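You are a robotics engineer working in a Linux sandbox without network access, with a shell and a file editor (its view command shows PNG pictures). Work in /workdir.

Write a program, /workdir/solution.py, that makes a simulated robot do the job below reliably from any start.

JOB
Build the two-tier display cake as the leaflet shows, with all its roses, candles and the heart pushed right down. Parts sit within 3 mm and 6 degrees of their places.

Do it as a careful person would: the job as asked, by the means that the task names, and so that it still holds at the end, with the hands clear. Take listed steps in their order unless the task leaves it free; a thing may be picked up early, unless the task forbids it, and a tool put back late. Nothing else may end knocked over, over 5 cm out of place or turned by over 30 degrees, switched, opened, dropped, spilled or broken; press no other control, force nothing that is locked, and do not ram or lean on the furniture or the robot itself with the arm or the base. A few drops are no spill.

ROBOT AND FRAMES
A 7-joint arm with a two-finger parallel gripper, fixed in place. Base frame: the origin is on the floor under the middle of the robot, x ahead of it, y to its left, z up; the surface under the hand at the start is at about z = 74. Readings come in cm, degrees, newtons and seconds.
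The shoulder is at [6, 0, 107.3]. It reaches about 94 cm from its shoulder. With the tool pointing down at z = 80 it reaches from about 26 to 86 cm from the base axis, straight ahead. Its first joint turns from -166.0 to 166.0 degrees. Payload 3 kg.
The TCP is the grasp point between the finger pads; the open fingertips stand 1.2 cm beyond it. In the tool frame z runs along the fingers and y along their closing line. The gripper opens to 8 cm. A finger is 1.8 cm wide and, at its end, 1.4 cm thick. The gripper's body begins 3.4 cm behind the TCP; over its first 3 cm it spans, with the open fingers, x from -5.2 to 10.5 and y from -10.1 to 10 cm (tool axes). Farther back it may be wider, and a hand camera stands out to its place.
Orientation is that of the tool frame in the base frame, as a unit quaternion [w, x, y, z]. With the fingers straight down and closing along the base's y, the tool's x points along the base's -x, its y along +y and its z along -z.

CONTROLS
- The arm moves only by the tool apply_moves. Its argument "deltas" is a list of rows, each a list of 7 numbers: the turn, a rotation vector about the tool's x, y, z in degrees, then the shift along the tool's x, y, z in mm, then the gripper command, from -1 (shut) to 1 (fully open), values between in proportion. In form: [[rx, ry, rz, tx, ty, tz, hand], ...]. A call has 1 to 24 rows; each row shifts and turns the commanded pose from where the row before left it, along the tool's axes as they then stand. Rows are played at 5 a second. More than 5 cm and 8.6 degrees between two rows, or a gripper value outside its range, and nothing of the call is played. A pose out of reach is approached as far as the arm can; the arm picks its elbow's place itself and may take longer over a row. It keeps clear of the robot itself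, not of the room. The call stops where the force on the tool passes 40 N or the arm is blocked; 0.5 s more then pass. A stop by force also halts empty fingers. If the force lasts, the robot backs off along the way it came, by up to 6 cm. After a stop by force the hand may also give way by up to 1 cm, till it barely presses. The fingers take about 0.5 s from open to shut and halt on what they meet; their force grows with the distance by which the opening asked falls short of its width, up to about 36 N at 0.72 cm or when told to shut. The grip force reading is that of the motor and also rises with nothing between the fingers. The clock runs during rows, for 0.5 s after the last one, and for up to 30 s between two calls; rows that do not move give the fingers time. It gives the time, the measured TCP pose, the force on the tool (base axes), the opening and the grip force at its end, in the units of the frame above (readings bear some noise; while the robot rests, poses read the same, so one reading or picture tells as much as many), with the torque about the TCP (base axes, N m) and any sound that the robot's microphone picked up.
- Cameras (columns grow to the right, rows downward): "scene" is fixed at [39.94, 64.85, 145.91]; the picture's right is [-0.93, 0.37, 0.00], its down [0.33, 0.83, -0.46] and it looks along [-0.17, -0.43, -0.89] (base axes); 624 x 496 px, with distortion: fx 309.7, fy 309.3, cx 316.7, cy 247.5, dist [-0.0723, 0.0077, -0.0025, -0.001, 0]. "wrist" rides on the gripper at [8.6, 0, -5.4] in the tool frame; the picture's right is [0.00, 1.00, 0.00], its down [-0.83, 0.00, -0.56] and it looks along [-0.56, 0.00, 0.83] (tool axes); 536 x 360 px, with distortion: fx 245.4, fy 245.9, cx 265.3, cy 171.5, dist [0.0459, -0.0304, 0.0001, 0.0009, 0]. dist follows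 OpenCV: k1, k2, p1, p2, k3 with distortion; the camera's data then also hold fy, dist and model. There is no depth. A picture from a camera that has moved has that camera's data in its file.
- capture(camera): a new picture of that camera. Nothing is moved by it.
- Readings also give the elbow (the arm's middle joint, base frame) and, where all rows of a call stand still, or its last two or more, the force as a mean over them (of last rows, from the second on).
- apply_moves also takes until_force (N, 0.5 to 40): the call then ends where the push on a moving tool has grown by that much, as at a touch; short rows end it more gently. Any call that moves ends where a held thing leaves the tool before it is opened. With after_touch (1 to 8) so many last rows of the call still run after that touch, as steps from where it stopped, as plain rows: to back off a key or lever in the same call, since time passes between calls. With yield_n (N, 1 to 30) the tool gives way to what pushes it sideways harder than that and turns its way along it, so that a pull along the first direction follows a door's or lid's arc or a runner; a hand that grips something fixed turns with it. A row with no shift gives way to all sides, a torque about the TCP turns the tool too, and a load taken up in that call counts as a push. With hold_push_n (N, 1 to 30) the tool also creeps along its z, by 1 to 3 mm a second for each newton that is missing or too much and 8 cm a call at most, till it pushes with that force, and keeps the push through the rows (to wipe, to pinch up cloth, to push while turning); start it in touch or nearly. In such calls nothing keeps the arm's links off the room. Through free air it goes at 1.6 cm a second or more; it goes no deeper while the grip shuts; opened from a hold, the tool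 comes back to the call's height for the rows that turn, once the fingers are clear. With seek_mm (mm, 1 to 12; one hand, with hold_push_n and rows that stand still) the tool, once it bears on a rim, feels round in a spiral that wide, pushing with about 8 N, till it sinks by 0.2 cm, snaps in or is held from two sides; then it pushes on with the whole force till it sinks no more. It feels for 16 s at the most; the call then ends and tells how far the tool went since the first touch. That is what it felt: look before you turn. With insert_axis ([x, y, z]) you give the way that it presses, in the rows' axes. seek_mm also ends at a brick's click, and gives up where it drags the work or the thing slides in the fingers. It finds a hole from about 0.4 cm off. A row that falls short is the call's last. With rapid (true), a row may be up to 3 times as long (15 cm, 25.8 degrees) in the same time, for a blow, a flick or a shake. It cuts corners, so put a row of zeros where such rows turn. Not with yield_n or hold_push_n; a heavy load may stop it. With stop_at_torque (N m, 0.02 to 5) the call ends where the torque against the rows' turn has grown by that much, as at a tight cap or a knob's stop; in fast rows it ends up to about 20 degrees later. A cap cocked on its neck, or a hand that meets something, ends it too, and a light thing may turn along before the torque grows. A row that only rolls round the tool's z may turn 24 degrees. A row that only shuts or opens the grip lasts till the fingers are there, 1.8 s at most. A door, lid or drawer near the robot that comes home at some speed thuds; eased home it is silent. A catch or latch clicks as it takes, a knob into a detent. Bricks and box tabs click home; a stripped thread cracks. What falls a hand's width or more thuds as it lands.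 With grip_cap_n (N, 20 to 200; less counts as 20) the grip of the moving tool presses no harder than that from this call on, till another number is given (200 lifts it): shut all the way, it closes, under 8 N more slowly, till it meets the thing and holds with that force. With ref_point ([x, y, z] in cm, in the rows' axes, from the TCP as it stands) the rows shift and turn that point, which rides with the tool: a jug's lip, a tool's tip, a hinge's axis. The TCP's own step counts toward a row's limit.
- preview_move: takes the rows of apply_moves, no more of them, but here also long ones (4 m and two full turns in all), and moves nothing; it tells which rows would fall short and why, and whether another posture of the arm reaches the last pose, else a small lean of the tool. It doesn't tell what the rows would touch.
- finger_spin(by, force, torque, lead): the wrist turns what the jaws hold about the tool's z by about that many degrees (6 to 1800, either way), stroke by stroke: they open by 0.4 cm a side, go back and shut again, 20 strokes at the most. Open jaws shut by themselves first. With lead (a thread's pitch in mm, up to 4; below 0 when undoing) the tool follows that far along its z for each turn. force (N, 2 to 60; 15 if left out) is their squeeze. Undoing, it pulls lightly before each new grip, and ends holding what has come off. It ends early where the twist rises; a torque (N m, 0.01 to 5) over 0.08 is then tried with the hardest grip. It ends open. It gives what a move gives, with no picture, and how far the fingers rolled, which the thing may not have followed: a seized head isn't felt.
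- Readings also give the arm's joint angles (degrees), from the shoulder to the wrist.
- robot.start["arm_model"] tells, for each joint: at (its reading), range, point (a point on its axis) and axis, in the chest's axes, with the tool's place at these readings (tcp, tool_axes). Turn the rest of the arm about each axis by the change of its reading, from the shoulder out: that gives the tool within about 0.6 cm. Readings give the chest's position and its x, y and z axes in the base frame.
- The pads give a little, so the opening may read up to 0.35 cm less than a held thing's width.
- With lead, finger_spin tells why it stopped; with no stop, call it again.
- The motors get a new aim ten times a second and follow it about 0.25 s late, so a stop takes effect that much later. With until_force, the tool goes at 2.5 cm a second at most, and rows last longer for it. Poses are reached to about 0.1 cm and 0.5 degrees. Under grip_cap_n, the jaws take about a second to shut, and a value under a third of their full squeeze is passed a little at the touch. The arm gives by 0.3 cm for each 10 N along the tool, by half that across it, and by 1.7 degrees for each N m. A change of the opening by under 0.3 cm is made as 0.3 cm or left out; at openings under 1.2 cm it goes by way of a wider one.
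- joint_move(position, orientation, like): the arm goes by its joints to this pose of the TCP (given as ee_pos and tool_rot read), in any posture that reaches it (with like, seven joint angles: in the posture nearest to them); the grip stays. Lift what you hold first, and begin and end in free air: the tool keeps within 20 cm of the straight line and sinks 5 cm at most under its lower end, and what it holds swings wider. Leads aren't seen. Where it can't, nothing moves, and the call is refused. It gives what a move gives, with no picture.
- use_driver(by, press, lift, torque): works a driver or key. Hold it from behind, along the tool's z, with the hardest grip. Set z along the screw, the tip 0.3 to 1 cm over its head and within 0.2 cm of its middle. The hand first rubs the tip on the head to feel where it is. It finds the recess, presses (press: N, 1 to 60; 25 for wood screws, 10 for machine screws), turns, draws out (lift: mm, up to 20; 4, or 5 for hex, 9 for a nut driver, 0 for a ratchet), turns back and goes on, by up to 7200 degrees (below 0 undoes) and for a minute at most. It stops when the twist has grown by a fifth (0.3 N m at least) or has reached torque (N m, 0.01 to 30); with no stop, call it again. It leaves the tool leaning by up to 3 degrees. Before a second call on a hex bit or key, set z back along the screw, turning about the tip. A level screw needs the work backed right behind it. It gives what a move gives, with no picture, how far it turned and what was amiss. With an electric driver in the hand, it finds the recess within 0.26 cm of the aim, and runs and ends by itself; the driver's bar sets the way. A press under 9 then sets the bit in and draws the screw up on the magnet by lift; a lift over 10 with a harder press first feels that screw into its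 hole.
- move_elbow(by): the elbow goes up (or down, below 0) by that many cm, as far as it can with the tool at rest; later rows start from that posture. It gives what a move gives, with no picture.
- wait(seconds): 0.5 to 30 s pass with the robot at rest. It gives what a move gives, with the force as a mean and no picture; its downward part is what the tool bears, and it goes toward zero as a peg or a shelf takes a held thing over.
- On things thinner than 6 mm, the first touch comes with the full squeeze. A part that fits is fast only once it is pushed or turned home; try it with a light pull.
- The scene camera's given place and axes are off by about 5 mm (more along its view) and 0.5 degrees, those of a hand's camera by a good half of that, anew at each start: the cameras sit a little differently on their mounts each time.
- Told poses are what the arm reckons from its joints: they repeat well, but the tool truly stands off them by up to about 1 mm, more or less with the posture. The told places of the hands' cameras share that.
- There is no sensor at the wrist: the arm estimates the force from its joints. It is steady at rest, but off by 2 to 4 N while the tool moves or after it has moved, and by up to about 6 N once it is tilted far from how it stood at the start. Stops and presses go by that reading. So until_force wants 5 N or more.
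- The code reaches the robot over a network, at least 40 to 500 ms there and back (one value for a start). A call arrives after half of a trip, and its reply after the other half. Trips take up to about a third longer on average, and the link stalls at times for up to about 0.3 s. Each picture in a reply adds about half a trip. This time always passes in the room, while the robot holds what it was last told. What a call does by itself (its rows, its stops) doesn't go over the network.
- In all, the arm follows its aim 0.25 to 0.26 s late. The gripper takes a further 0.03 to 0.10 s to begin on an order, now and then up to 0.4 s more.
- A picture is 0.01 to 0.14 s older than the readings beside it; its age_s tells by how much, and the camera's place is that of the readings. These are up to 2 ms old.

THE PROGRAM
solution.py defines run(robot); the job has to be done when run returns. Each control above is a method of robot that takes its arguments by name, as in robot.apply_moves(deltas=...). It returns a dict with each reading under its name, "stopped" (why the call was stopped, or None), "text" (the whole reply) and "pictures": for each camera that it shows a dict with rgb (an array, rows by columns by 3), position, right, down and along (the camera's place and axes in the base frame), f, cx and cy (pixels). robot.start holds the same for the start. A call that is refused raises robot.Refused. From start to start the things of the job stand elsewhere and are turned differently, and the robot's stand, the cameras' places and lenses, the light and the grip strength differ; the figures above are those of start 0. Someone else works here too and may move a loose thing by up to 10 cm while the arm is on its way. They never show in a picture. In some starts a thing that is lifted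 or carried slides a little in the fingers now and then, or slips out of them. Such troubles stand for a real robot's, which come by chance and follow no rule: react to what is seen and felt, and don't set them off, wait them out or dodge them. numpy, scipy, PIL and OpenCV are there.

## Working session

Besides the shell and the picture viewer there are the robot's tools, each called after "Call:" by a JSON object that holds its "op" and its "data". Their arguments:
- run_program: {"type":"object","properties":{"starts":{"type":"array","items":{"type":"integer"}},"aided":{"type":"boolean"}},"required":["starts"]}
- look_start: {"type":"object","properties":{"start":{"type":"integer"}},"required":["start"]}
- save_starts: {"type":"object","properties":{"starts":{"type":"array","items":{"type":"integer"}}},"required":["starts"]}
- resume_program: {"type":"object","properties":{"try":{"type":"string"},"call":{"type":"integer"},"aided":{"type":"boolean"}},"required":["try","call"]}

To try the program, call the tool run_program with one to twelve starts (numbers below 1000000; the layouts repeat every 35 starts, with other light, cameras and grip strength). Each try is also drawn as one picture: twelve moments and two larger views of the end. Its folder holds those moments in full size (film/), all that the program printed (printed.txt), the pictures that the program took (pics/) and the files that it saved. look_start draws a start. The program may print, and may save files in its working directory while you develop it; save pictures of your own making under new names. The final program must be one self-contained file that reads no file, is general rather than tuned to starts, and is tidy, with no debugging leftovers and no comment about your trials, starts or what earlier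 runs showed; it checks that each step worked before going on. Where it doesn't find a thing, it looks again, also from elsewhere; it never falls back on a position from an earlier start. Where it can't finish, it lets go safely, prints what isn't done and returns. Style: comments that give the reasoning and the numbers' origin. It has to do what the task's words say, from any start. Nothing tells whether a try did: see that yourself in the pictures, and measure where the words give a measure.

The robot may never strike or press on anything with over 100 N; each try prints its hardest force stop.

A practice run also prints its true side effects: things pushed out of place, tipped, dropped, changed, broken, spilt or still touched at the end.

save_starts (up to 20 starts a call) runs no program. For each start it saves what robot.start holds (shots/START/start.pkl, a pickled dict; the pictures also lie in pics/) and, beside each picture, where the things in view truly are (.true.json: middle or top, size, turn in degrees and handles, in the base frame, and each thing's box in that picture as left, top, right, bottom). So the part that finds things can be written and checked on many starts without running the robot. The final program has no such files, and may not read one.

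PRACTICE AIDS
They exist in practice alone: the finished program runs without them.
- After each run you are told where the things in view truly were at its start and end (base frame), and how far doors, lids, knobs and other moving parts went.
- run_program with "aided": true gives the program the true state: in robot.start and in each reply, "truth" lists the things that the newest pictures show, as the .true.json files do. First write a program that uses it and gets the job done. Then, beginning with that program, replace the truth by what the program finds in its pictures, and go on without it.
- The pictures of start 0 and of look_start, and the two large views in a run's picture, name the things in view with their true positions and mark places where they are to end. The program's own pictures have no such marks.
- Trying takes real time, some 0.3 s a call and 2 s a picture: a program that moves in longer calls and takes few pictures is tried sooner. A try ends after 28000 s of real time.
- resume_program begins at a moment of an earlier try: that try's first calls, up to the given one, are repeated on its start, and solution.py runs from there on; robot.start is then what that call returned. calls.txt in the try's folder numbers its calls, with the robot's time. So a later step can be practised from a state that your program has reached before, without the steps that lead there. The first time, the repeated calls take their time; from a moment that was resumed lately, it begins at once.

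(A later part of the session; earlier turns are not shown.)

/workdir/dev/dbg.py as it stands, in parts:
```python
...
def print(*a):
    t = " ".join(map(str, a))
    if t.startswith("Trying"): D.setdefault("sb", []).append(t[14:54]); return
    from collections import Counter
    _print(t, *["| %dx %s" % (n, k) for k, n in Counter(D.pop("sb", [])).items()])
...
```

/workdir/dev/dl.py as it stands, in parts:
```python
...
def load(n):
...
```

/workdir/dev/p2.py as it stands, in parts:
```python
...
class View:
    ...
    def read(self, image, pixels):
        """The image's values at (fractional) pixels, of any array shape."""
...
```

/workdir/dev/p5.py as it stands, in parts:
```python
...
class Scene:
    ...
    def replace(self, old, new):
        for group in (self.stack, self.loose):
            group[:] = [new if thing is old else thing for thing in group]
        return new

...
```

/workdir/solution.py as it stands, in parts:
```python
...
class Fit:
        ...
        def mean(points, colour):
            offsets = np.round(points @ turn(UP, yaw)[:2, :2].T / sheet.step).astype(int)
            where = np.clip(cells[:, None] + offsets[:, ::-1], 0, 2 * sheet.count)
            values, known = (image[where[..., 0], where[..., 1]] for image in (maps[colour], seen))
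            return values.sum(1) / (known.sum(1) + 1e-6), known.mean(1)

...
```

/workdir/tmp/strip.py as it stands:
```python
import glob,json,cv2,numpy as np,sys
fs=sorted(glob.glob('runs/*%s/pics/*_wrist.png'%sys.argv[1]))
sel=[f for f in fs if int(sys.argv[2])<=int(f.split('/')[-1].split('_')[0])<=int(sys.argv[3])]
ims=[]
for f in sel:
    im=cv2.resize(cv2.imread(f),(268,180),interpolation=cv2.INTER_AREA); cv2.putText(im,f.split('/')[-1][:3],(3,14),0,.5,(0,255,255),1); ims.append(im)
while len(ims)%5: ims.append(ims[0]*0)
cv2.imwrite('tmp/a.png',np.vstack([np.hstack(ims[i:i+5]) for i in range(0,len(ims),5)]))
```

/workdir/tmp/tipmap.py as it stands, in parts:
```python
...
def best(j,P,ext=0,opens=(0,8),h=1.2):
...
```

View /workdir/tmp/a.png

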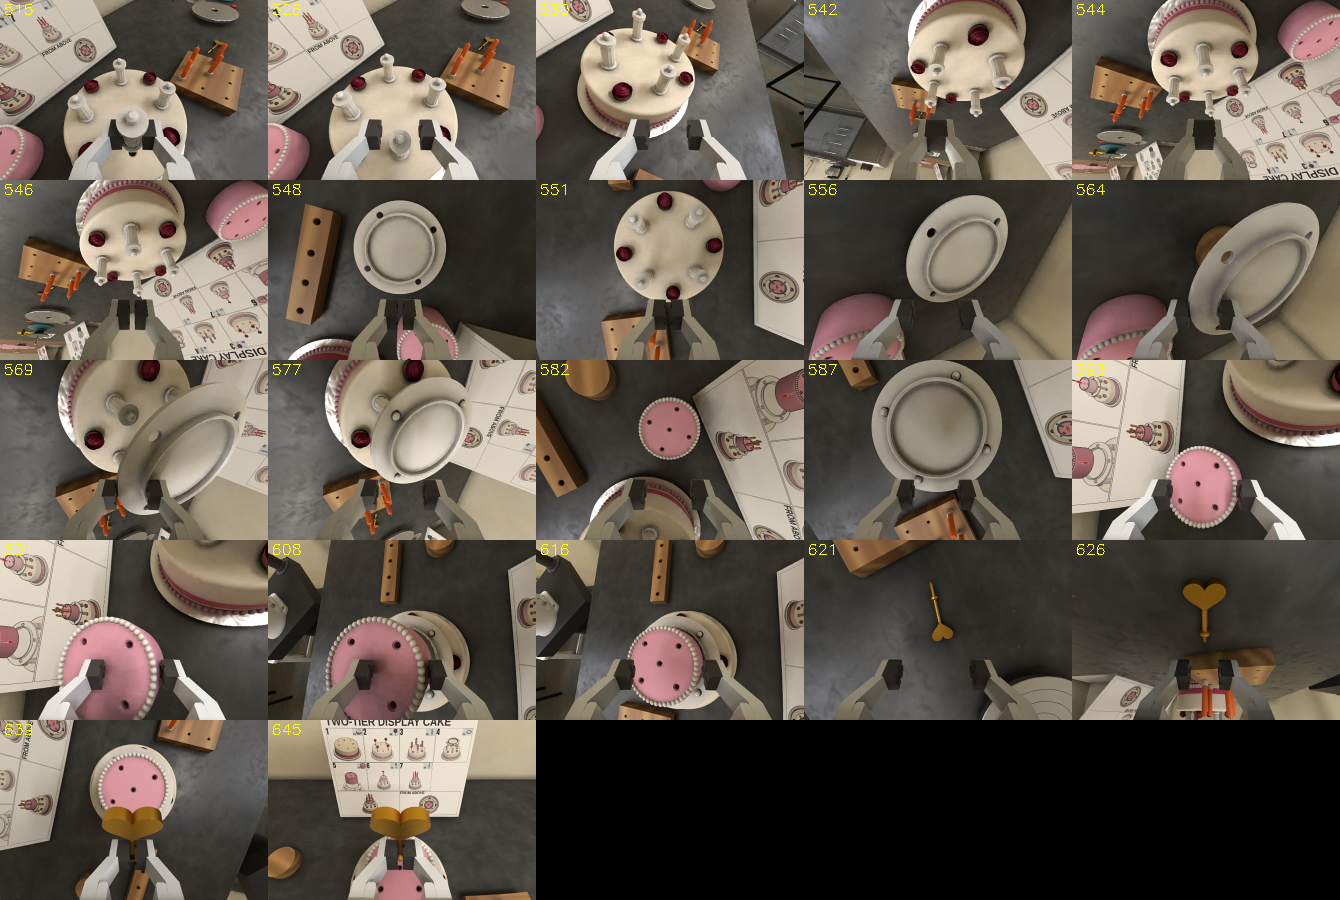

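Call:
{"op": "run_program", "data": {"starts": [348,349,350,351,352,353,354,355,356,357,361,373]}}

```text
start 348: the program ran to its end; ended at 1186 s after 645 calls; force stops 0; side effects: none; picture: runs/086_start348/film.png
truly, at the start (base frame, cm): cake pillar middle [64.3, -0.1, 75.1], turned -61.0 degrees; sugar rose middle [27.7, -41.3, 76.7], turned -135.0 degrees; cake pillar middle [37.1, -15.8, 75.1], turned -29.0 degrees; sugar rose middle [24.0, -45.0, 76.7], turned -135.0 degrees; cake pillar middle [64.4, -27.0, 75.1], turned 166.0 degrees; sugar rose middle [20.3, -48.6, 76.7], turned -135.0 degrees; cake pillar middle [36.2, -29.2, 75.1], turned -110.0 degrees; sugar rose middle [31.3, -45.0, 76.7], turned -135.0 degrees; separator plate middle [76.3, -17.5, 77.6], turned -112.0 degrees; top tier middle [70.1, -36.4, 76.7], turned -135.0 degrees; heart topper middle [40.2, -67.7, 74.6], turned -79.0 degrees; cake candle middle [27.6, -48.6, 78.9], turned -135.0 degrees; cake candle middle [24.0, -52.3, 78.9], turned -135.0 degrees; cake candle middle [35.0, -48.7, 78.9], turned -135.0 degrees; cake candle middle [31.3, -52.3, 78.9], turned -135.0 degrees; decoration block middle [27.6, -48.6, 75.5], turned -135.0 degrees
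truly, at the end (base frame, cm): sugar rose middle [55.5, -45.5, 81.9], turned -110.0 degrees; cake pillar middle [49.9, -46.3, 83.9], turned 174.0 degrees; sugar rose middle [55.4, -34.5, 81.9], turned -150.0 degrees; cake pillar middle [49.9, -33.9, 83.9], turned -170.0 degrees; sugar rose middle [44.4, -45.6, 81.9], turned -20.0 degrees; cake pillar middle [43.7, -40.1, 83.9], turned 115.0 degrees; sugar rose middle [44.4, -34.6, 81.9], turned 60.0 degrees; separator plate middle [50.0, -40.1, 87.8], turned 135.0 degrees; top tier middle [50.0, -40.0, 90.3], turned 137.0 degrees; heart topper middle [49.9, -40.1, 95.5], turned 46.0 degrees; cake candle middle [50.0, -43.4, 95.0], turned -79.0 degrees; cake candle middle [46.5, -40.1, 95.0], turned 113.0 degrees; cake candle middle [53.3, -39.9, 95.0], turned -49.0 degrees; cake candle middle [49.9, -36.6, 95.0], turned 71.0 degrees; display cake middle [49.9, -40.0, 78.1], turned -135.0 degrees; decoration block middle [27.6, -48.6, 75.5], turned -135.0 degrees
The cake is built.

start 349: the program ran to its end; ended at 1242 s after 714 calls; force stops 0; side effects: none; picture: runs/086_start349/film.png
truly, at the start (base frame, cm): cake pillar middle [33.1, 34.2, 75.1], turned -170.0 degrees; sugar rose middle [67.5, 24.7, 76.7], turned -39.0 degrees; cake pillar middle [38.5, 40.1, 75.1], turned 56.0 degrees; sugar rose middle [71.5, 21.4, 76.7], turned -39.0 degrees; cake pillar middle [45.4, 61.5, 75.1], turned -72.0 degrees; sugar rose middle [75.6, 18.1, 76.7], turned -39.0 degrees; cake pillar middle [26.2, 43.9, 75.1], turned 26.0 degrees; sugar rose middle [70.8, 28.7, 76.7], turned -39.0 degrees; separator plate middle [39.1, 76.7, 77.6], turned -28.0 degrees; top tier middle [53.5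, 67.6, 76.7], turned -43.0 degrees; heart topper middle [80.0, 40.1, 74.6], turned 90.0 degrees; cake candle middle [74.8, 25.4, 78.9], turned -39.0 degrees; cake candle middle [78.9, 22.1, 78.9], turned -39.0 degrees; cake candle middle [74.1, 32.7, 78.9], turned -39.0 degrees; cake candle middle [78.1, 29.4, 78.9], turned -39.0 degrees
truly, at the end (base frame, cm): cake pillar middle [57.8, 40.2, 83.9], turned -130.0 degrees; sugar rose middle [63.3, 40.8, 81.9], turned 86.0 degrees; cake pillar middle [51.5, 46.4, 83.9], turned -161.0 degrees; sugar rose middle [52.2, 51.9, 81.9], turned 66.0 degrees; cake pillar middle [57.7, 52.6, 83.9], turned 84.0 degrees; sugar rose middle [52.2, 40.8, 81.9], turned -15.0 degrees; separator plate middle [57.7, 46.5, 87.8], turned -45.0 degrees; top tier middle [57.7, 46.4, 90.3], turned -45.0 degrees; heart topper middle [57.7, 46.3, 95.5], turned 134.0 degrees; cake candle middle [57.8, 42.9, 95.0], turned 56.0 degrees; cake candle middle [61.1, 46.4, 95.0], turned 5.0 degrees; cake candle middle [57.8, 49.8, 95.0], turned -105.0 degrees; cake candle middle [54.3, 46.3, 95.0], turned -36.0 degrees; display cake middle [57.7, 46.4, 78.1], turned -45.0 degrees; pillar block middle [34.0, 57.3, 75.5], turned -45.0 degrees
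Trying again: the pillar is not where it was.
The cake is built.

start 350: the program ran to its end; ended at 1020 s after 607 calls; force stops 0; side effects: none; picture: runs/086_start350/film.png
truly, at the start (base frame, cm): cake pillar middle [29.9, 43.0, 75.1], turned -109.0 degrees; sugar rose middle [63.3, 28.5, 76.7], turned -18.0 degrees; cake pillar middle [41.7, 62.4, 75.1], turned -12.0 degrees; sugar rose middle [68.3, 26.9, 76.7], turned -18.0 degrees; cake pillar middle [45.7, 36.6, 75.1], turned -140.0 degrees; sugar rose middle [73.2, 25.3, 76.7], turned -18.0 degrees; cake pillar middle [12.4, 67.3, 75.1], turned 110.0 degrees; sugar rose middle [64.9, 33.5, 76.7], turned -18.0 degrees; separator plate middle [36.0, 75.8, 77.6], turned -31.0 degrees; top tier middle [50.6, 70.1, 76.7], turned -45.0 degrees; heart topper middle [56.2, 17.3, 74.6], turned -114.0 degrees; cake candle middle [69.9, 31.9, 78.9], turned -18.0 degrees; cake candle middle [74.8, 30.3, 78.9], turned -18.0 degrees; cake candle middle [66.5, 38.4, 78.9], turned -18.0 degrees; cake candle middle [71.5, 36.8, 78.9], turned -18.0 degrees; pillar block middle [30.5, 60.9, 75.5], turned -45.0 degrees
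truly, at the end (base frame, cm): cake pillar middle [54.2, 56.2, 83.9], turned 91.0 degrees; sugar rose middle [59.7, 55.4, 81.9], turned -93.0 degrees; cake pillar middle [47.9, 50.0, 83.9], turned -150.0 degrees; sugar rose middle [59.7, 44.4, 81.9], turned 167.0 degrees; cake pillar middle [54.2, 43.8, 83.9], turned -68.0 degrees; sugar rose middle [48.7, 55.4, 81.9], turned 37.0 degrees; sugar rose middle [48.6, 44.4, 81.9], turned 156.0 degrees; separator plate middle [54.2, 50.1, 87.8], turned -45.0 degrees; top tier middle [54.1, 50.0, 90.3], turned -45.0 degrees; heart topper middle [54.1, 50.0, 95.5], turned 135.0 degrees; cake candle middle [57.5, 50.0, 95.0], turned 139.0 degrees; cake candle middle [54.0, 46.6, 95.0], turned 172.0 degrees; cake candle middle [50.7, 50.0, 95.0], turned 86.0 degrees; cake candle middle [54.1, 53.4, 95.0], turned -74.0 degrees; display cake middle [54.2, 49.9, 78.1], turned -45.0 degrees; pillar block middle [30.5, 60.9, 75.5], turned -45.0 degrees
The cake is built.

start 351: the program ran to its end; ended at 1143 s after 640 calls; force stops 0; side effects: none; picture: runs/086_start351/film.png
truly, at the start (base frame, cm): cake pillar middle [42.0, -5.8, 75.1], turned -10.0 degrees; sugar rose middle [62.0, -27.4, 76.7], turned -117.0 degrees; cake pillar middle [43.9, 9.5, 75.1], turned -160.0 degrees; sugar rose middle [59.6, -32.0, 76.7], turned -117.0 degrees; cake pillar middle [80.8, -1.5, 75.1], turned 40.0 degrees; sugar rose middle [57.3, -36.7, 76.7], turned -117.0 degrees; cake pillar middle [79.0, -12.3, 75.1], turned -149.0 degrees; sugar rose middle [66.6, -29.7, 76.7], turned -117.0 degrees; separator plate middle [70.5, 27.6, 77.6], turned -57.0 degrees; top tier middle [74.2, 9.0, 76.7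], turned -90.0 degrees; heart topper middle [44.8, -30.9, 74.6], turned -135.0 degrees; cake candle middle [64.3, -34.3, 78.9], turned -117.0 degrees; cake candle middle [62.0, -39.0, 78.9], turned -117.0 degrees; cake candle middle [71.3, -32.0, 78.9], turned -117.0 degrees; cake candle middle [68.9, -36.7, 78.9], turned -117.0 degrees; pillar block middle [54.6, 16.5, 75.5], turned -90.0 degrees
truly, at the end (base frame, cm): cake pillar middle [68.0, -12.4, 83.9], turned -141.0 degrees; sugar rose middle [63.7, -15.8, 81.9], turned -56.0 degrees; cake pillar middle [59.3, -12.4, 83.9], turned 159.0 degrees; sugar rose middle [63.7, -0.2, 81.9], turned 24.0 degrees; cake pillar middle [59.3, -3.6, 83.9], turned 65.0 degrees; sugar rose middle [55.8, -8.0, 81.9], turned 133.0 degrees; separator plate middle [63.6, -8.0, 87.8], turned -180.0 degrees; top tier middle [63.6, -8.0, 90.3], turned 180.0 degrees; heart topper middle [63.6, -8.0, 95.5], turned 90.0 degrees; cake candle middle [61.3, -5.6, 95.0], turned 44.0 degrees; cake candle middle [66.0, -5.6, 95.0], turned -27.0 degrees; cake candle middle [66.0, -10.4, 95.0], turned -7.0 degrees; cake candle middle [61.2, -10.4, 95.0], turned -87.0 degrees; display cake middle [63.6, -8.0, 78.1], turned -90.0 degrees; pillar block middle [54.6, 16.5, 75.5], turned -90.0 degrees; decoration block middle [64.3, -34.3, 75.5], turned -116.0 degrees
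The cake is built.

start 352: the program ran to its end; ended at 1186 s after 565 calls; force stops 0; side effects: none; picture: runs/086_start352/film.png
truly, at the start (base frame, cm): cake pillar middle [53.2, 34.4, 75.1], turned -118.0 degrees; sugar rose middle [65.3, -25.7, 76.7], turned -101.0 degrees; cake pillar middle [35.3, 21.2, 75.1], turned -86.0 degrees; sugar rose middle [64.3, -30.8, 76.7], turned -101.0 degrees; cake pillar middle [35.2, 0.6, 75.1], turned -142.0 degrees; sugar rose middle [63.2, -35.9, 76.7], turned -101.0 degrees; cake pillar middle [44.7, 24.7, 75.1], turned -41.0 degrees; sugar rose middle [70.4, -26.7, 76.7], turned -101.0 degrees; separator plate middle [70.0, 25.0, 77.6], turned -46.0 degrees; top tier middle [75.3, 8.8, 76.7], turned -90.0 degrees; heart topper middle [46.5, -22.1, 74.6], turned -105.0 degrees; cake candle middle [69.4, -31.8, 78.9], turned -101.0 degrees; cake candle middle [68.3, -36.9, 78.9], turned -101.0 degrees; cake candle middle [75.5, -27.8, 78.9], turned -101.0 degrees; cake candle middle [74.5, -32.8, 78.9], turned -101.0 degrees; pillar block middle [54.6, 16.5, 75.5], turned -90.0 degrees
truly, at the end (base frame, cm): sugar rose middle [55.8, -8.0, 81.9], turned 89.0 degrees; cake pillar middle [59.2, -12.4, 83.9], turned -179.0 degrees; cake pillar middle [59.2, -3.7, 83.9], turned 52.0 degrees; sugar rose middle [63.7, -15.8, 81.9], turned 180.0 degrees; separator plate middle [63.6, -8.0, 87.8], turned -179.0 degrees; top tier middle [63.7, -7.9, 90.3], turned -180.0 degrees; heart topper middle [63.7, -8.0, 95.5], turned 90.0 degrees; cake candle middle [66.1, -10.3, 95.0], turned -2.0 degrees; cake candle middle [61.3, -10.3, 95.0], turned -71.0 degrees; cake candle middle [66.1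, -5.5, 95.0], turned -162.0 degrees; cake candle middle [61.2, -5.5, 95.0], turned 60.0 degrees; display cake middle [63.6, -8.0, 78.1], turned -90.0 degrees; pillar block middle [54.6, 16.5, 75.5], turned -90.0 degrees; decoration block middle [69.4, -31.8, 75.5], turned -101.0 degrees
Trying again: the plate has been moved.
The cake is built.

start 353: the program ran to its end; ended at 1218 s after 691 calls; force stops 0; side effects: none; picture: runs/086_start353/film.png
truly, at the start (base frame, cm): cake pillar middle [44.5, 54.1, 75.1], turned -12.0 degrees; sugar rose middle [67.0, 23.8, 76.7], turned -17.0 degrees; cake pillar middle [23.6, 33.1, 75.1], turned -72.0 degrees; sugar rose middle [72.0, 22.3, 76.7], turned -17.0 degrees; cake pillar middle [39.3, 56.4, 75.1], turned -45.0 degrees; sugar rose middle [88.4, 21.9, 74.9], turned 163.0 degrees; cake pillar middle [18.5, 53.5, 75.1], turned -98.0 degrees; sugar rose middle [68.5, 28.8, 76.7], turned -17.0 degrees; separator plate middle [34.8, 69.1, 77.6], turned -57.0 degrees; top tier middle [50.6, 63.0, 76.7], turned -45.0 degrees; heart topper middle [50.2, 14.4, 74.6], turned 116.0 degrees; cake candle middle [73.5, 27.2, 78.9], turned -17.0 degrees; cake candle middle [78.5, 25.7, 78.9], turned -17.0 degrees; cake candle middle [70.1, 33.7, 78.9], turned -17.0 degrees; cake candle middle [75.1, 32.2, 78.9], turned -17.0 degrees; display cake middle [54.2, 42.9, 78.1], turned -45.0 degrees
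truly, at the end (base frame, cm): cake pillar middle [48.0, 42.9, 83.9], turned 62.0 degrees; sugar rose middle [59.7, 48.4, 81.9], turned -73.0 degrees; cake pillar middle [54.2, 49.1, 83.9], turned 75.0 degrees; sugar rose middle [59.7, 37.3, 81.9], turned -22.0 degrees; cake pillar middle [54.2, 36.6, 83.9], turned -146.0 degrees; sugar rose middle [48.6, 37.3, 81.9], turned 140.0 degrees; sugar rose middle [48.7, 48.4, 81.9], turned -24.0 degrees; separator plate middle [54.2, 42.8, 87.8], turned -135.0 degrees; top tier middle [54.2, 42.7, 90.3], turned 135.0 degrees; heart topper middle [54.2, 42.7, 95.5], turned 135.0 degrees; cake candle middle [57.6, 42.8, 95.0], turned -133.0 degrees; cake candle middle [50.7, 42.8, 95.0], turned -42.0 degrees; cake candle middle [54.1, 39.3, 95.0], turned -162.0 degrees; cake candle middle [54.2, 46.1, 95.0], turned -12.0 degrees; display cake middle [54.2, 42.8, 78.1], turned -45.0 degrees; pillar block middle [30.5, 53.8, 75.5], turned -45.0 degrees
Trying again: the arm was stopped: stopped in row 11: the held thing left the tool; the commanded pose is now the measured one.
Trying again: the heart is not where it was.
The cake is built.

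start 354: the program ran to its end; ended at 1483 s after 813 calls; force stops 0; side effects: none; picture: runs/086_start354/film.png
truly, at the start (base frame, cm): cake pillar middle [43.0, 1.1, 75.1], turned 175.0 degrees; sugar rose middle [45.2, -28.8, 76.7], turned -70.0 degrees; cake pillar middle [75.1, 0.9, 75.1], turned -151.0 degrees; sugar rose middle [47.0, -33.7, 76.7], turned -70.0 degrees; cake pillar middle [56.5, 10.5, 75.1], turned -162.0 degrees; sugar rose middle [48.7, -38.6, 76.7], turned -70.0 degrees; cake pillar middle [73.5, -15.8, 75.1], turned -96.0 degrees; sugar rose middle [50.1, -27.0, 76.7], turned -70.0 degrees; separator plate middle [66.3, 24.8, 77.6], turned -87.0 degrees; top tier middle [70.3, 10.1, 76.7], turned -90.0 degrees; heart topper middle [72.7, -23.5, 74.6], turned 83.0 degrees; cake candle middle [51.9, -31.9, 78.9], turned -70.0 degrees; cake candle middle [53.6, -36.8, 78.9], turned -70.0 degrees; cake candle middle [55.0, -25.3, 78.9], turned -70.0 degrees; cake candle middle [56.8, -30.2, 78.9], turned -70.0 degrees; display cake middle [58.6, -8.0, 78.1], turned -90.0 degrees
truly, at the end (base frame, cm): cake pillar middle [63.1, -12.4, 83.9], turned -132.0 degrees; cake pillar middle [54.3, -3.7, 83.9], turned -179.0 degrees; cake pillar middle [54.3, -12.4, 83.9], turned -170.0 degrees; sugar rose middle [58.7, -15.7, 81.9], turned 108.0 degrees; sugar rose middle [50.8, -8.1, 81.9], turned 129.0 degrees; separator plate middle [58.8, -8.0, 87.8], turned -180.0 degrees; top tier middle [58.8, -8.0, 90.3], turned -179.0 degrees; heart topper middle [58.8, -8.0, 95.5], turned -89.0 degrees; cake candle middle [56.4, -5.6, 95.0], turned 100.0 degrees; cake candle middle [56.5, -10.4, 95.0], turned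 143.0 degrees; cake candle middle [61.2, -10.4, 95.0], turned 22.0 degrees; cake candle middle [61.2, -5.5, 95.0], turned -41.0 degrees; display cake middle [58.6, -8.0, 78.1], turned -90.0 degrees; pillar block middle [49.6, 16.5, 75.5], turned -90.0 degrees; decoration block middle [51.7, -32.0, 75.5], turned -71.0 degrees
Trying again: the pillar has been moved.
The cake is built.

start 355: the program ran to its end; ended at 1375 s after 740 calls; force stops 0; side effects: none; picture: runs/086_start355/film.png
truly, at the start (base frame, cm): cake pillar middle [49.3, 29.0, 75.1], turned -95.0 degrees; sugar rose middle [56.9, -25.8, 76.7], turned -93.0 degrees; cake pillar middle [68.8, 9.9, 75.1], turned 77.0 degrees; sugar rose middle [56.6, -31.0, 76.7], turned -93.0 degrees; cake pillar middle [66.5, 14.1, 75.1], turned 98.0 degrees; sugar rose middle [56.3, -36.2, 76.7], turned -93.0 degrees; cake pillar middle [90.3, 19.2, 75.1], turned -70.0 degrees; sugar rose middle [62.1, -26.0, 76.7], turned -93.0 degrees; separator plate middle [71.4, 25.0, 77.6], turned -83.0 degrees; top tier middle [81.2, 9.0, 76.7], turned -89.0 degrees; heart topper middle [84.4, -40.2, 74.6], turned -22.0 degrees; cake candle middle [61.8, -31.2, 78.9], turned -93.0 degrees; cake candle middle [61.5, -36.4, 78.9], turned -93.0 degrees; cake candle middle [67.3, -26.3, 78.9], turned -93.0 degrees; cake candle middle [67.0, -31.5, 78.9], turned -93.0 degrees; pillar block middle [58.1, 20.1, 75.5], turned -90.0 degrees
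truly, at the end (base frame, cm): cake pillar middle [64.3, -12.4, 83.9], turned 137.0 degrees; sugar rose middle [68.7, -15.8, 81.9], turned -61.0 degrees; sugar rose middle [68.6, -0.2, 81.9], turned 106.0 degrees; cake pillar middle [64.3, -3.6, 83.9], turned -37.0 degrees; sugar rose middle [60.9, -8.0, 81.9], turned 137.0 degrees; separator plate middle [68.7, -8.0, 87.8], turned 90.0 degrees; top tier middle [68.6, -8.0, 90.3], turned 90.0 degrees; heart topper middle [68.6, -8.0, 95.5], turned 91.0 degrees; cake candle middle [71.0, -5.6, 95.0], turned 147.0 degrees; cake candle middle [66.1, -5.6, 95.0], turned -83.0 degrees; cake candle middle [71.0, -10.4, 95.0], turned -75.0 degrees; cake candle middle [66.2, -10.4, 95.0], turned 157.0 degrees; display cake middle [68.6, -8.0, 78.1], turned -90.0 degrees; decoration block middle [62.0, -31.2, 75.5], turned -93.0 degrees; pillar block middle [58.1, 20.1, 75.5], turned -90.0 degrees
The cake is built.

start 356: the program ran to its end; ended at 1467 s after 689 calls; force stops 0; side effects: none; picture: runs/086_start356/film.png
truly, at the start (base frame, cm): cake pillar middle [10.2, 67.6, 75.1], turned -17.0 degrees; sugar rose middle [53.8, 32.4, 76.7], turned -53.0 degrees; cake pillar middle [21.4, 62.6, 75.1], turned -135.0 degrees; sugar rose middle [57.0, 28.3, 76.7], turned -53.0 degrees; cake pillar middle [26.2, 48.9, 75.1], turned 21.0 degrees; sugar rose middle [60.1, 24.1, 76.7], turned -53.0 degrees; cake pillar middle [21.6, 41.8, 75.1], turned -131.0 degrees; sugar rose middle [58.0, 35.6, 76.7], turned -53.0 degrees; separator plate middle [29.9, 82.9, 77.6], turned -13.0 degrees; top tier middle [46.9, 74.6, 76.7], turned -45.0 degrees; heart topper middle [79.1, 41.0, 74.6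], turned 132.0 degrees; cake candle middle [61.1, 31.4, 78.9], turned -53.0 degrees; cake candle middle [64.3, 27.3, 78.9], turned -53.0 degrees; cake candle middle [62.1, 38.7, 78.9], turned -53.0 degrees; cake candle middle [65.3, 34.6, 78.9], turned -53.0 degrees; pillar block middle [26.9, 64.4, 75.5], turned -45.0 degrees
truly, at the end (base frame, cm): cake pillar middle [50.7, 47.4, 83.9], turned -150.0 degrees; cake pillar middle [44.4, 53.5, 83.9], turned 65.0 degrees; sugar rose middle [45.0, 59.0, 81.9], turned 166.0 degrees; cake pillar middle [50.6, 59.8, 83.9], turned 60.0 degrees; sugar rose middle [56.2, 48.1, 81.9], turned -148.0 degrees; sugar rose middle [45.2, 48.0, 81.9], turned 102.0 degrees; separator plate middle [50.6, 53.7, 87.8], turned -44.0 degrees; top tier middle [50.5, 53.6, 90.3], turned 46.0 degrees; heart topper middle [50.5, 53.6, 95.5], turned 136.0 degrees; cake candle middle [47.1, 53.6, 95.0], turned -157.0 degrees; cake candle middle [50.5, 57.0, 95.0], turned -5.0 degrees; cake candle middle [53.9, 53.7, 95.0], turned -87.0 degrees; cake candle middle [50.6, 50.2, 95.0], turned -165.0 degrees; display cake middle [50.6, 53.6, 78.1], turned -44.0 degrees; decoration block middle [61.1, 31.4, 75.5], turned -53.0 degrees; pillar block middle [26.9, 64.4, 75.5], turned -45.0 degrees
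Trying again: the pillar is not where it was.
Trying again: the tier does not sit in its place.
The cake is built.

start 357: the program ran to its end; ended at 1729 s after 847 calls; force stops 0; side effects: none; picture: runs/086_start357/film.png
truly, at the start (base frame, cm): cake pillar middle [49.1, 76.2, 75.1], turned 40.0 degrees; sugar rose middle [66.2, 19.8, 76.7], turned -23.0 degrees; cake pillar middle [25.8, 28.9, 75.1], turned 102.0 degrees; sugar rose middle [71.0, 17.8, 76.7], turned -23.0 degrees; cake pillar middle [37.9, 37.9, 75.1], turned -130.0 degrees; sugar rose middle [75.8, 15.8, 76.7], turned -23.0 degrees; cake pillar middle [61.3, 58.4, 75.1], turned -41.0 degrees; sugar rose middle [68.2, 24.6, 76.7], turned -23.0 degrees; separator plate middle [31.3, 70.0, 77.6], turned -38.0 degrees; top tier middle [50.6, 63.0, 76.7], turned -45.0 degrees; heart topper middle [53.3, 13.2, 74.6], turned -179.0 degrees; cake candle middle [73.0, 22.6, 78.9], turned -23.0 degrees; cake candle middle [77.8, 20.6, 78.9], turned -23.0 degrees; cake candle middle [70.2, 29.4, 78.9], turned -23.0 degrees; cake candle middle [75.0, 27.4, 78.9], turned -23.0 degrees; display cake middle [54.2, 42.9, 78.1], turned -45.0 degrees
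truly, at the end (base frame, cm): cake pillar middle [47.9, 42.8, 83.9], turned 113.0 degrees; sugar rose middle [59.6, 48.4, 81.9], turned 73.0 degrees; sugar rose middle [48.6, 48.4, 81.9], turned 11.0 degrees; cake pillar middle [54.1, 49.1, 83.9], turned 69.0 degrees; sugar rose middle [59.6, 37.3, 81.9], turned -107.0 degrees; cake pillar middle [54.2, 36.7, 83.9], turned -172.0 degrees; sugar rose middle [48.6, 37.3, 81.9], turned -6.0 degrees; separator plate middle [54.1, 42.9, 87.8], turned 135.0 degrees; top tier middle [54.1, 42.9, 90.3], turned 135.0 degrees; heart topper middle [54.1, 42.9, 95.5], turned 135.0 degrees; cake candle middle [50.7, 42.8, 95.0], turned 122.0 degrees; cake candle middle [57.5, 42.8, 95.0], turned -38.0 degrees; cake candle middle [54.1, 39.5, 95.0], turned -28.0 degrees; cake candle middle [54.0, 46.3, 95.0], turned -110.0 degrees; display cake middle [54.2, 42.9, 78.1], turned -45.0 degrees; pillar block middle [30.5, 53.8, 75.5], turned -45.0 degrees
The cake is built.

start 361: the program ran to its end; ended at 996 s after 564 calls; force stops 0; side effects: none; picture: runs/086_start361/film.png
truly, at the start (base frame, cm): cake pillar middle [45.4, 25.0, 75.1], turned 93.0 degrees; sugar rose middle [65.2, -12.3, 76.7], turned -102.0 degrees; cake pillar middle [46.1, 40.0, 75.1], turned 64.0 degrees; sugar rose middle [64.1, -17.4, 76.7], turned -102.0 degrees; cake pillar middle [40.6, 1.3, 75.1], turned 127.0 degrees; sugar rose middle [63.1, -22.5, 76.7], turned -102.0 degrees; cake pillar middle [44.3, 12.9, 75.1], turned -98.0 degrees; sugar rose middle [70.3, -13.3, 76.7], turned -102.0 degrees; separator plate middle [68.8, 42.9, 77.6], turned -48.0 degrees; top tier middle [72.5, 24.8, 76.7], turned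 -101.0 degrees; heart topper middle [38.5, -5.3, 74.6], turned -89.0 degrees; cake candle middle [69.2, -18.4, 78.9], turned -102.0 degrees; cake candle middle [68.1, -23.5, 78.9], turned -102.0 degrees; cake candle middle [75.3, -14.4, 78.9], turned -102.0 degrees; cake candle middle [74.3, -19.5, 78.9], turned -102.0 degrees; pillar block middle [54.6, 31.5, 75.5], turned -90.0 degrees
truly, at the end (base frame, cm): cake pillar middle [59.2, 2.6, 83.9], turned 152.0 degrees; sugar rose middle [71.4, 7.0, 81.9], turned -111.0 degrees; cake pillar middle [59.2, 11.4, 83.9], turned 71.0 degrees; sugar rose middle [63.7, 14.8, 81.9], turned -60.0 degrees; cake pillar middle [68.0, 2.6, 83.9], turned -126.0 degrees; sugar rose middle [55.8, 7.0, 81.9], turned -152.0 degrees; sugar rose middle [63.6, -0.8, 81.9], turned 119.0 degrees; separator plate middle [63.7, 7.0, 87.8], turned -180.0 degrees; top tier middle [63.6, 7.0, 90.3], turned -180.0 degrees; heart topper middle [63.6, 7.0, 95.5], turned 91.0 degrees; cake candle middle [61.2, 4.6, 95.0], turned -89.0 degrees; cake candle middle [66.0, 4.6, 95.0], turned -101.0 degrees; cake candle middle [65.9, 9.4, 95.0], turned -110.0 degrees; cake candle middle [61.2, 9.3, 95.0], turned 79.0 degrees; display cake middle [63.6, 7.0, 78.1], turned -90.0 degrees; pillar block middle [54.6, 31.5, 75.5], turned -90.0 degrees
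The cake is built.

start 373: the program ran to its end; ended at 1264 s after 647 calls; force stops 0; side effects: none; picture: runs/086_start373/film.png
truly, at the start (base frame, cm): cake pillar middle [40.7, 37.5, 75.1], turned -99.0 degrees; sugar rose middle [50.6, -12.2, 76.7], turned -76.0 degrees; cake pillar middle [47.0, 45.1, 75.1], turned 133.0 degrees; sugar rose middle [51.8, -17.2, 76.7], turned -76.0 degrees; cake pillar middle [78.8, 8.6, 75.4], turned 115.0 degrees; sugar rose middle [53.1, -22.3, 76.7], turned -76.0 degrees; cake pillar middle [44.4, 22.5, 75.1], turned 54.0 degrees; sugar rose middle [55.6, -10.9, 76.7], turned -76.0 degrees; separator plate middle [69.9, 40.1, 77.6], turned -66.0 degrees; top tier middle [75.3, 23.8, 76.7], turned -90.0 degrees; heart topper middle [78.1, -7.4, 74.6], turned -138.0 degrees; cake candle middle [56.9, -16.0, 78.9], turned -76.0 degrees; cake candle middle [58.2, -21.0, 78.9], turned -76.0 degrees; cake candle middle [60.6, -9.6, 78.9], turned -76.0 degrees; cake candle middle [61.9, -14.7, 78.9], turned -76.0 degrees; pillar block middle [54.6, 31.5, 75.5], turned -90.0 degrees
truly, at the end (base frame, cm): cake pillar middle [68.0, 2.6, 83.9], turned -120.0 degrees; sugar rose middle [63.6, -0.8, 81.9], turned 125.0 degrees; cake pillar middle [59.3, 11.4, 83.9], turned 0.0 degrees; sugar rose middle [63.6, 14.8, 81.9], turned 114.0 degrees; cake pillar middle [59.3, 2.6, 83.9], turned 152.0 degrees; sugar rose middle [55.9, 7.0, 81.9], turned 124.0 degrees; separator plate middle [63.7, 7.0, 87.8], turned 180.0 degrees; top tier middle [63.6, 7.1, 90.3], turned -180.0 degrees; heart topper middle [63.6, 7.0, 95.5], turned 92.0 degrees; cake candle middle [66.0, 4.7, 95.0], turned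 104.0 degrees; cake candle middle [66.0, 9.5, 95.0], turned 66.0 degrees; cake candle middle [61.2, 9.5, 95.0], turned 125.0 degrees; cake candle middle [61.2, 4.6, 95.0], turned -16.0 degrees; display cake middle [63.6, 7.0, 78.1], turned -90.0 degrees; decoration block middle [56.9, -16.0, 75.5], turned -76.0 degrees; pillar block middle [54.6, 31.5, 75.5], turned -90.0 degrees
Trying again: the pillar is not where it was.
The cake is built.
```

```bash
cd /workdir && OMP_NUM_THREADS=1 python3 - <<'E'
import glob,json,cv2,numpy as np
C={335:(63.6,-3),336:(57.7,39.3),337:(63.6,7),339:(63.5,2),340:(63.6,-3),341:(57.7,46.4),342:(57.7,39.3),343:(58.6,-3),344:(58.6,2),345:(63.6,-3),346:(63.6,-3),347:(58.6,2),348:(49.9,-40),349:(57.7,46.4),350:(54.2,49.9),351:(63.6,-8),352:(63.6,-8),353:(54.2,42.8),354:(58.6,-8),355:(68.6,-8),356:(50.6,53.6),357:(54.2,42.9),361:(63.6,7),373:(63.6,7)}
ims=[]
for s,c in C.items():
    d=glob.glob('runs/08[56]_start%d'%s)[0]; best=None
    for f in sorted(glob.glob(d+'/pics/*_wrist.json')):
        j=json.load(open(f)); p=np.array(j['position']); a=np.array(j['along']); v=np.array([*c,82.2])-p
        if 21.3<np.linalg.norm(v)<22.7 and np.linalg.norm(np.cross(v,a))<2.5 and a[2]<-0.8: best=f
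    im=cv2.imread(best.replace('json','png'))[20:300,125:405]; im=cv2.resize(im,(224,224),interpolation=cv2.INTER_AREA)
    cv2.putText(im,'%d'%s,(3,14),0,.5,(0,255,255),1); ims.append(im)
cv2.imwrite('tmp/b.png',np.vstack([np.hstack(ims[i:i+6]) for i in range(0,24,6)]))
E
python3 tmp/strip.py 086_start356 440 560
```

```text
Traceback (most recent call last):
  File "<stdin>", line 9, in <module>
AttributeError: 'NoneType' object has no attribute 'replace'
```

View /workdir/tmp/b.png

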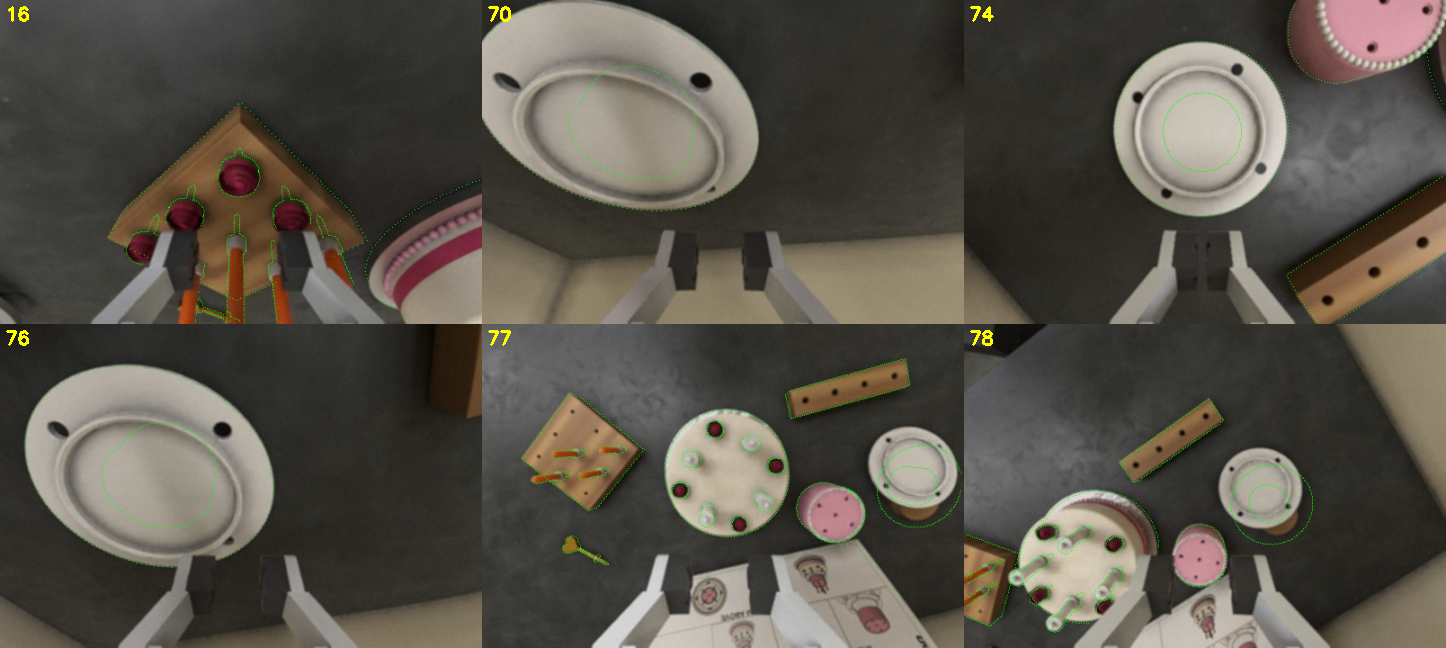

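View /workdir/tmp/a.png

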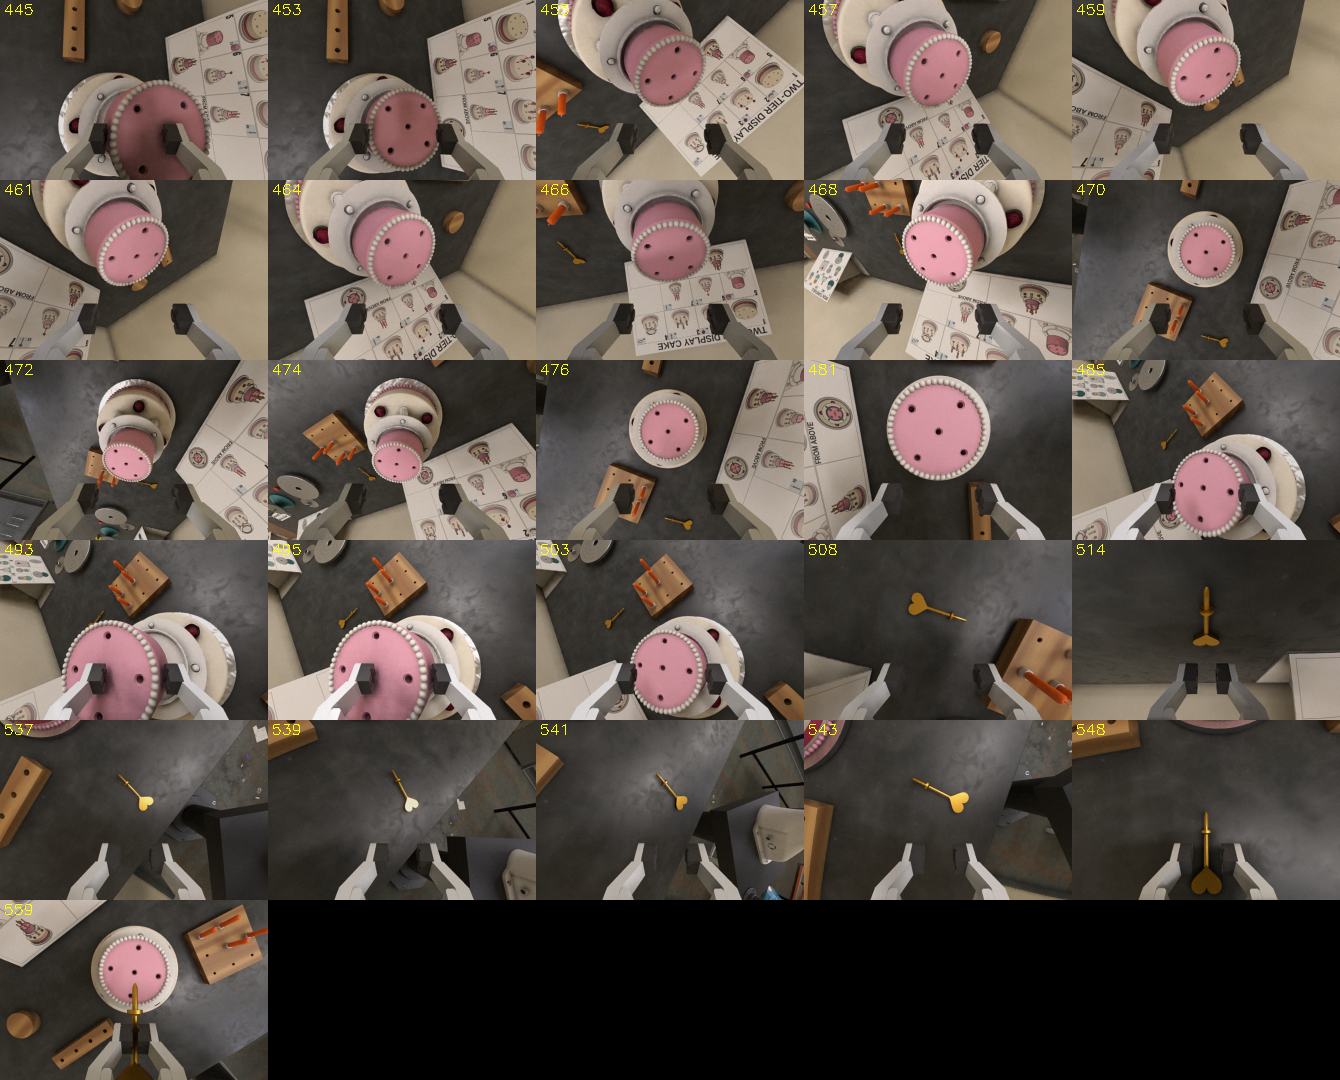

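```bash
cd /workdir && rm tmp/b.png; OMP_NUM_THREADS=1 python3 - <<'E'
import glob,json,cv2,numpy as np
C={335:(63.6,-3),336:(57.7,39.3),337:(63.6,7),339:(63.5,2),340:(63.6,-3),341:(57.7,46.4),342:(57.7,39.3),343:(58.6,-3),344:(58.6,2),345:(63.6,-3),346:(63.6,-3),347:(58.6,2),348:(49.9,-40),349:(57.7,46.4),350:(54.2,49.9),351:(63.6,-8),352:(63.6,-8),353:(54.2,42.8),354:(58.6,-8),355:(68.6,-8),356:(50.6,53.6),357:(54.2,42.9),361:(63.6,7),373:(63.6,7)}
print(open(sorted(glob.glob('runs/085_start335/pics/*_wrist.json'))[5]).read()[:400])
ims=[]
for s,c in C.items():
    d=glob.glob('runs/08[56]_start%d'%s)[0]; best=None; L=[]
    for f in sorted(glob.glob(d+'/pics/*_wrist.json'),key=lambda f:int(f.split('/')[-1].split('_')[0])):
        j=json.load(open(f)); p=np.array(j['position']); a=np.array(j['along'])
        if np.abs(p).max()<3: p=p*100
        v=np.array([*c,82.2])-p
        if np.linalg.norm(np.cross(v,a))<2.5 and a[2]<-0.8:
            L.append(round(np.linalg.norm(v),1))
            if 21.3<np.linalg.norm(v)<22.7: best=f
    if best is None: print(s,L); ims.append(np.zeros((224,224,3),np.uint8)); continue
    im=cv2.imread(best.replace('json','png'))[20:300,125:405]; im=cv2.resize(im,(224,224),interpolation=cv2.INTER_AREA)
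    cv2.putText(im,'%d'%s,(3,14),0,.5,(0,255,255),1); ims.append(im)
cv2.imwrite('tmp/b.png',np.vstack([np.hstack(ims[i:i+6]) for i in range(0,24,6)]))
E
```

```text
{"position": [55.55, -1.18, 96.54], "right": [0.2082, 0.978, 0.0013], "down": [0.8078, -0.1727, 0.5636], "along": [0.5515, -0.1163, -0.8261], "f": 245.4, "cx": 265.3, "cy": 171.5, "fy": 245.9, "dist": [0.0459, -0.0304, 0.0001, 0.0009, 0], "model": "radial", "age_s": 0.088}
335 [np.float64(36.2), np.float64(16.8), np.float64(16.5), np.float64(16.7), np.float64(17.0), np.float64(36.0), np.float64(31.7), np.float64(31.7), np.float64(31.7), np.float64(31.7)]
336 [np.float64(36.0), np.float64(16.8), np.float64(16.8), np.float64(16.8), np.float64(16.7), np.float64(19.4), np.float64(27.6), np.float64(31.6), np.float64(31.6), np.float64(27.6), np.float64(27.6), np.float64(27.6)]
341 [np.float64(37.4), np.float64(16.7), np.float64(16.9), np.float64(16.8), np.float64(16.7), np.float64(19.3), np.float64(31.7), np.float64(31.7), np.float64(31.7), np.float64(27.7), np.float64(27.7)]
342 [np.float64(36.1), np.float64(16.7), np.float64(16.8), np.float64(16.8), np.float64(16.8), np.float64(19.4), np.float64(27.7), np.float64(31.7), np.float64(31.6), np.float64(31.8), np.float64(31.8), np.float64(27.1)]
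343 [np.float64(36.0), np.float64(16.8), np.float64(16.8), np.float64(16.9), np.float64(16.8), np.float64(19.8), np.float64(36.0), np.float64(19.6), np.float64(31.7), np.float64(31.7), np.float64(31.7)]
344 [np.float64(36.0), np.float64(16.8), np.float64(16.8), np.float64(16.8), np.float64(16.8), np.float64(36.0), np.float64(19.4), np.float64(31.7), np.float64(31.7)]
346 [np.float64(36.0), np.float64(16.8), np.float64(16.7), np.float64(16.7), np.float64(16.8), np.float64(19.4), np.float64(31.7), np.float64(31.6), np.float64(31.6), np.float64(31.6)]
347 [np.float64(36.0), np.float64(16.8), np.float64(16.8), np.float64(16.7), np.float64(16.8), np.float64(19.5), np.float64(31.6), np.float64(31.7), np.float64(31.6)]
349 [np.float64(16.8), np.float64(16.9), np.float64(16.8), np.float64(16.7), np.float64(19.4), np.float64(31.6), np.float64(31.7), np.float64(31.7), np.float64(31.7), np.float64(27.7), np.float64(27.7)]
351 [np.float64(36.1), np.float64(17.0), np.float64(16.4), np.float64(16.7), np.float64(17.0), np.float64(19.4), np.float64(31.7), np.float64(31.7), np.float64(31.7), np.float64(31.6), np.float64(27.0), np.float64(27.0)]
352 [np.float64(36.0), np.float64(16.7), np.float64(16.7), np.float64(16.8), np.float64(16.8), np.float64(19.4), np.float64(31.6), np.float64(31.7), np.float64(31.7), np.float64(31.7), np.float64(27.0), np.float64(27.0)]
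354 [np.float64(35.9), np.float64(16.7), np.float64(16.7), np.float64(16.9), np.float64(16.9), np.float64(36.0), np.float64(31.8), np.float64(31.7), np.float64(31.7), np.float64(31.6)]
```

```bash
cd /workdir && OMP_NUM_THREADS=1 python3 - <<'E'
import glob,json,cv2,numpy as np
C={335:(63.6,-3,0),336:(57.7,39.3,45),337:(63.6,7,0),339:(63.5,2,0),340:(63.6,-3,0),341:(57.7,46.4,45),342:(57.7,39.3,45),343:(58.6,-3,0),344:(58.6,2,0),345:(63.6,-3,0),346:(63.6,-3,0),347:(58.6,2,0),348:(49.9,-40,45),349:(57.7,46.4,45),350:(54.2,49.9,45),351:(63.6,-8,0),352:(63.6,-8,0),353:(54.2,42.8,45),354:(58.6,-8,0),355:(68.6,-8,0),356:(50.6,53.6,45),357:(54.2,42.9,45),361:(63.6,7,0),373:(63.6,7,0)}
ims=[]
for s,(cx,cy,yaw) in C.items():
    d=glob.glob('runs/08[56]_start%d'%s)[0]; best=None
    for f in sorted(glob.glob(d+'/pics/*_wrist.json'),key=lambda f:int(f.split('/')[-1].split('_')[0])):
        j=json.load(open(f)); p=np.array(j['position']); M=np.array([j['right'],j['down'],j['along']])
        pr=lambda X:(lambda c:np.array([j['cx'],j['cy']])+j['f']*c[:2]/c[2])(M@(np.array(X)-p))
        v=np.array([cx,cy,82.2])-p; n=np.linalg.norm(v)
        if not(21<n<27 and v[2]/n<-0.85 and (M@v)[2]>10): continue
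        im=cv2.imread(f.replace('json','png')); red=0
        for a in np.radians(yaw+np.arange(4)*90):
            u=pr([cx+7.8*np.cos(a),cy+7.8*np.sin(a),83.3]).astype(int)
            if 3<u[0]<532 and 3<u[1]<356:
                b,g,r=im[u[1]-3:u[1]+4,u[0]-3:u[0]+4].reshape(-1,3).mean(0); red+=r>1.8*g
        if red==4: best=(im,pr([cx,cy,82.2]),n)
    if best is None: print(s,'none'); ims.append(np.zeros((224,224,3),np.uint8)); continue
    im,u,n=best; k=224/(28*245/n)
    im=cv2.warpAffine(im,np.array([[k,0,112-k*u[0]],[0,k,112-k*u[1]]]),(224,224),flags=cv2.INTER_AREA)
    cv2.putText(im,'%d'%s,(3,14),0,.5,(0,255,255),1); ims.append(im)
cv2.imwrite('tmp/b.png',np.vstack([np.hstack(ims[i:i+6]) for i in range(0,24,6)]))
E
cmp solution.py tmp/final_v5.py && echo "solution.py is the validated build"
```

```text
solution.py is the validated build
```

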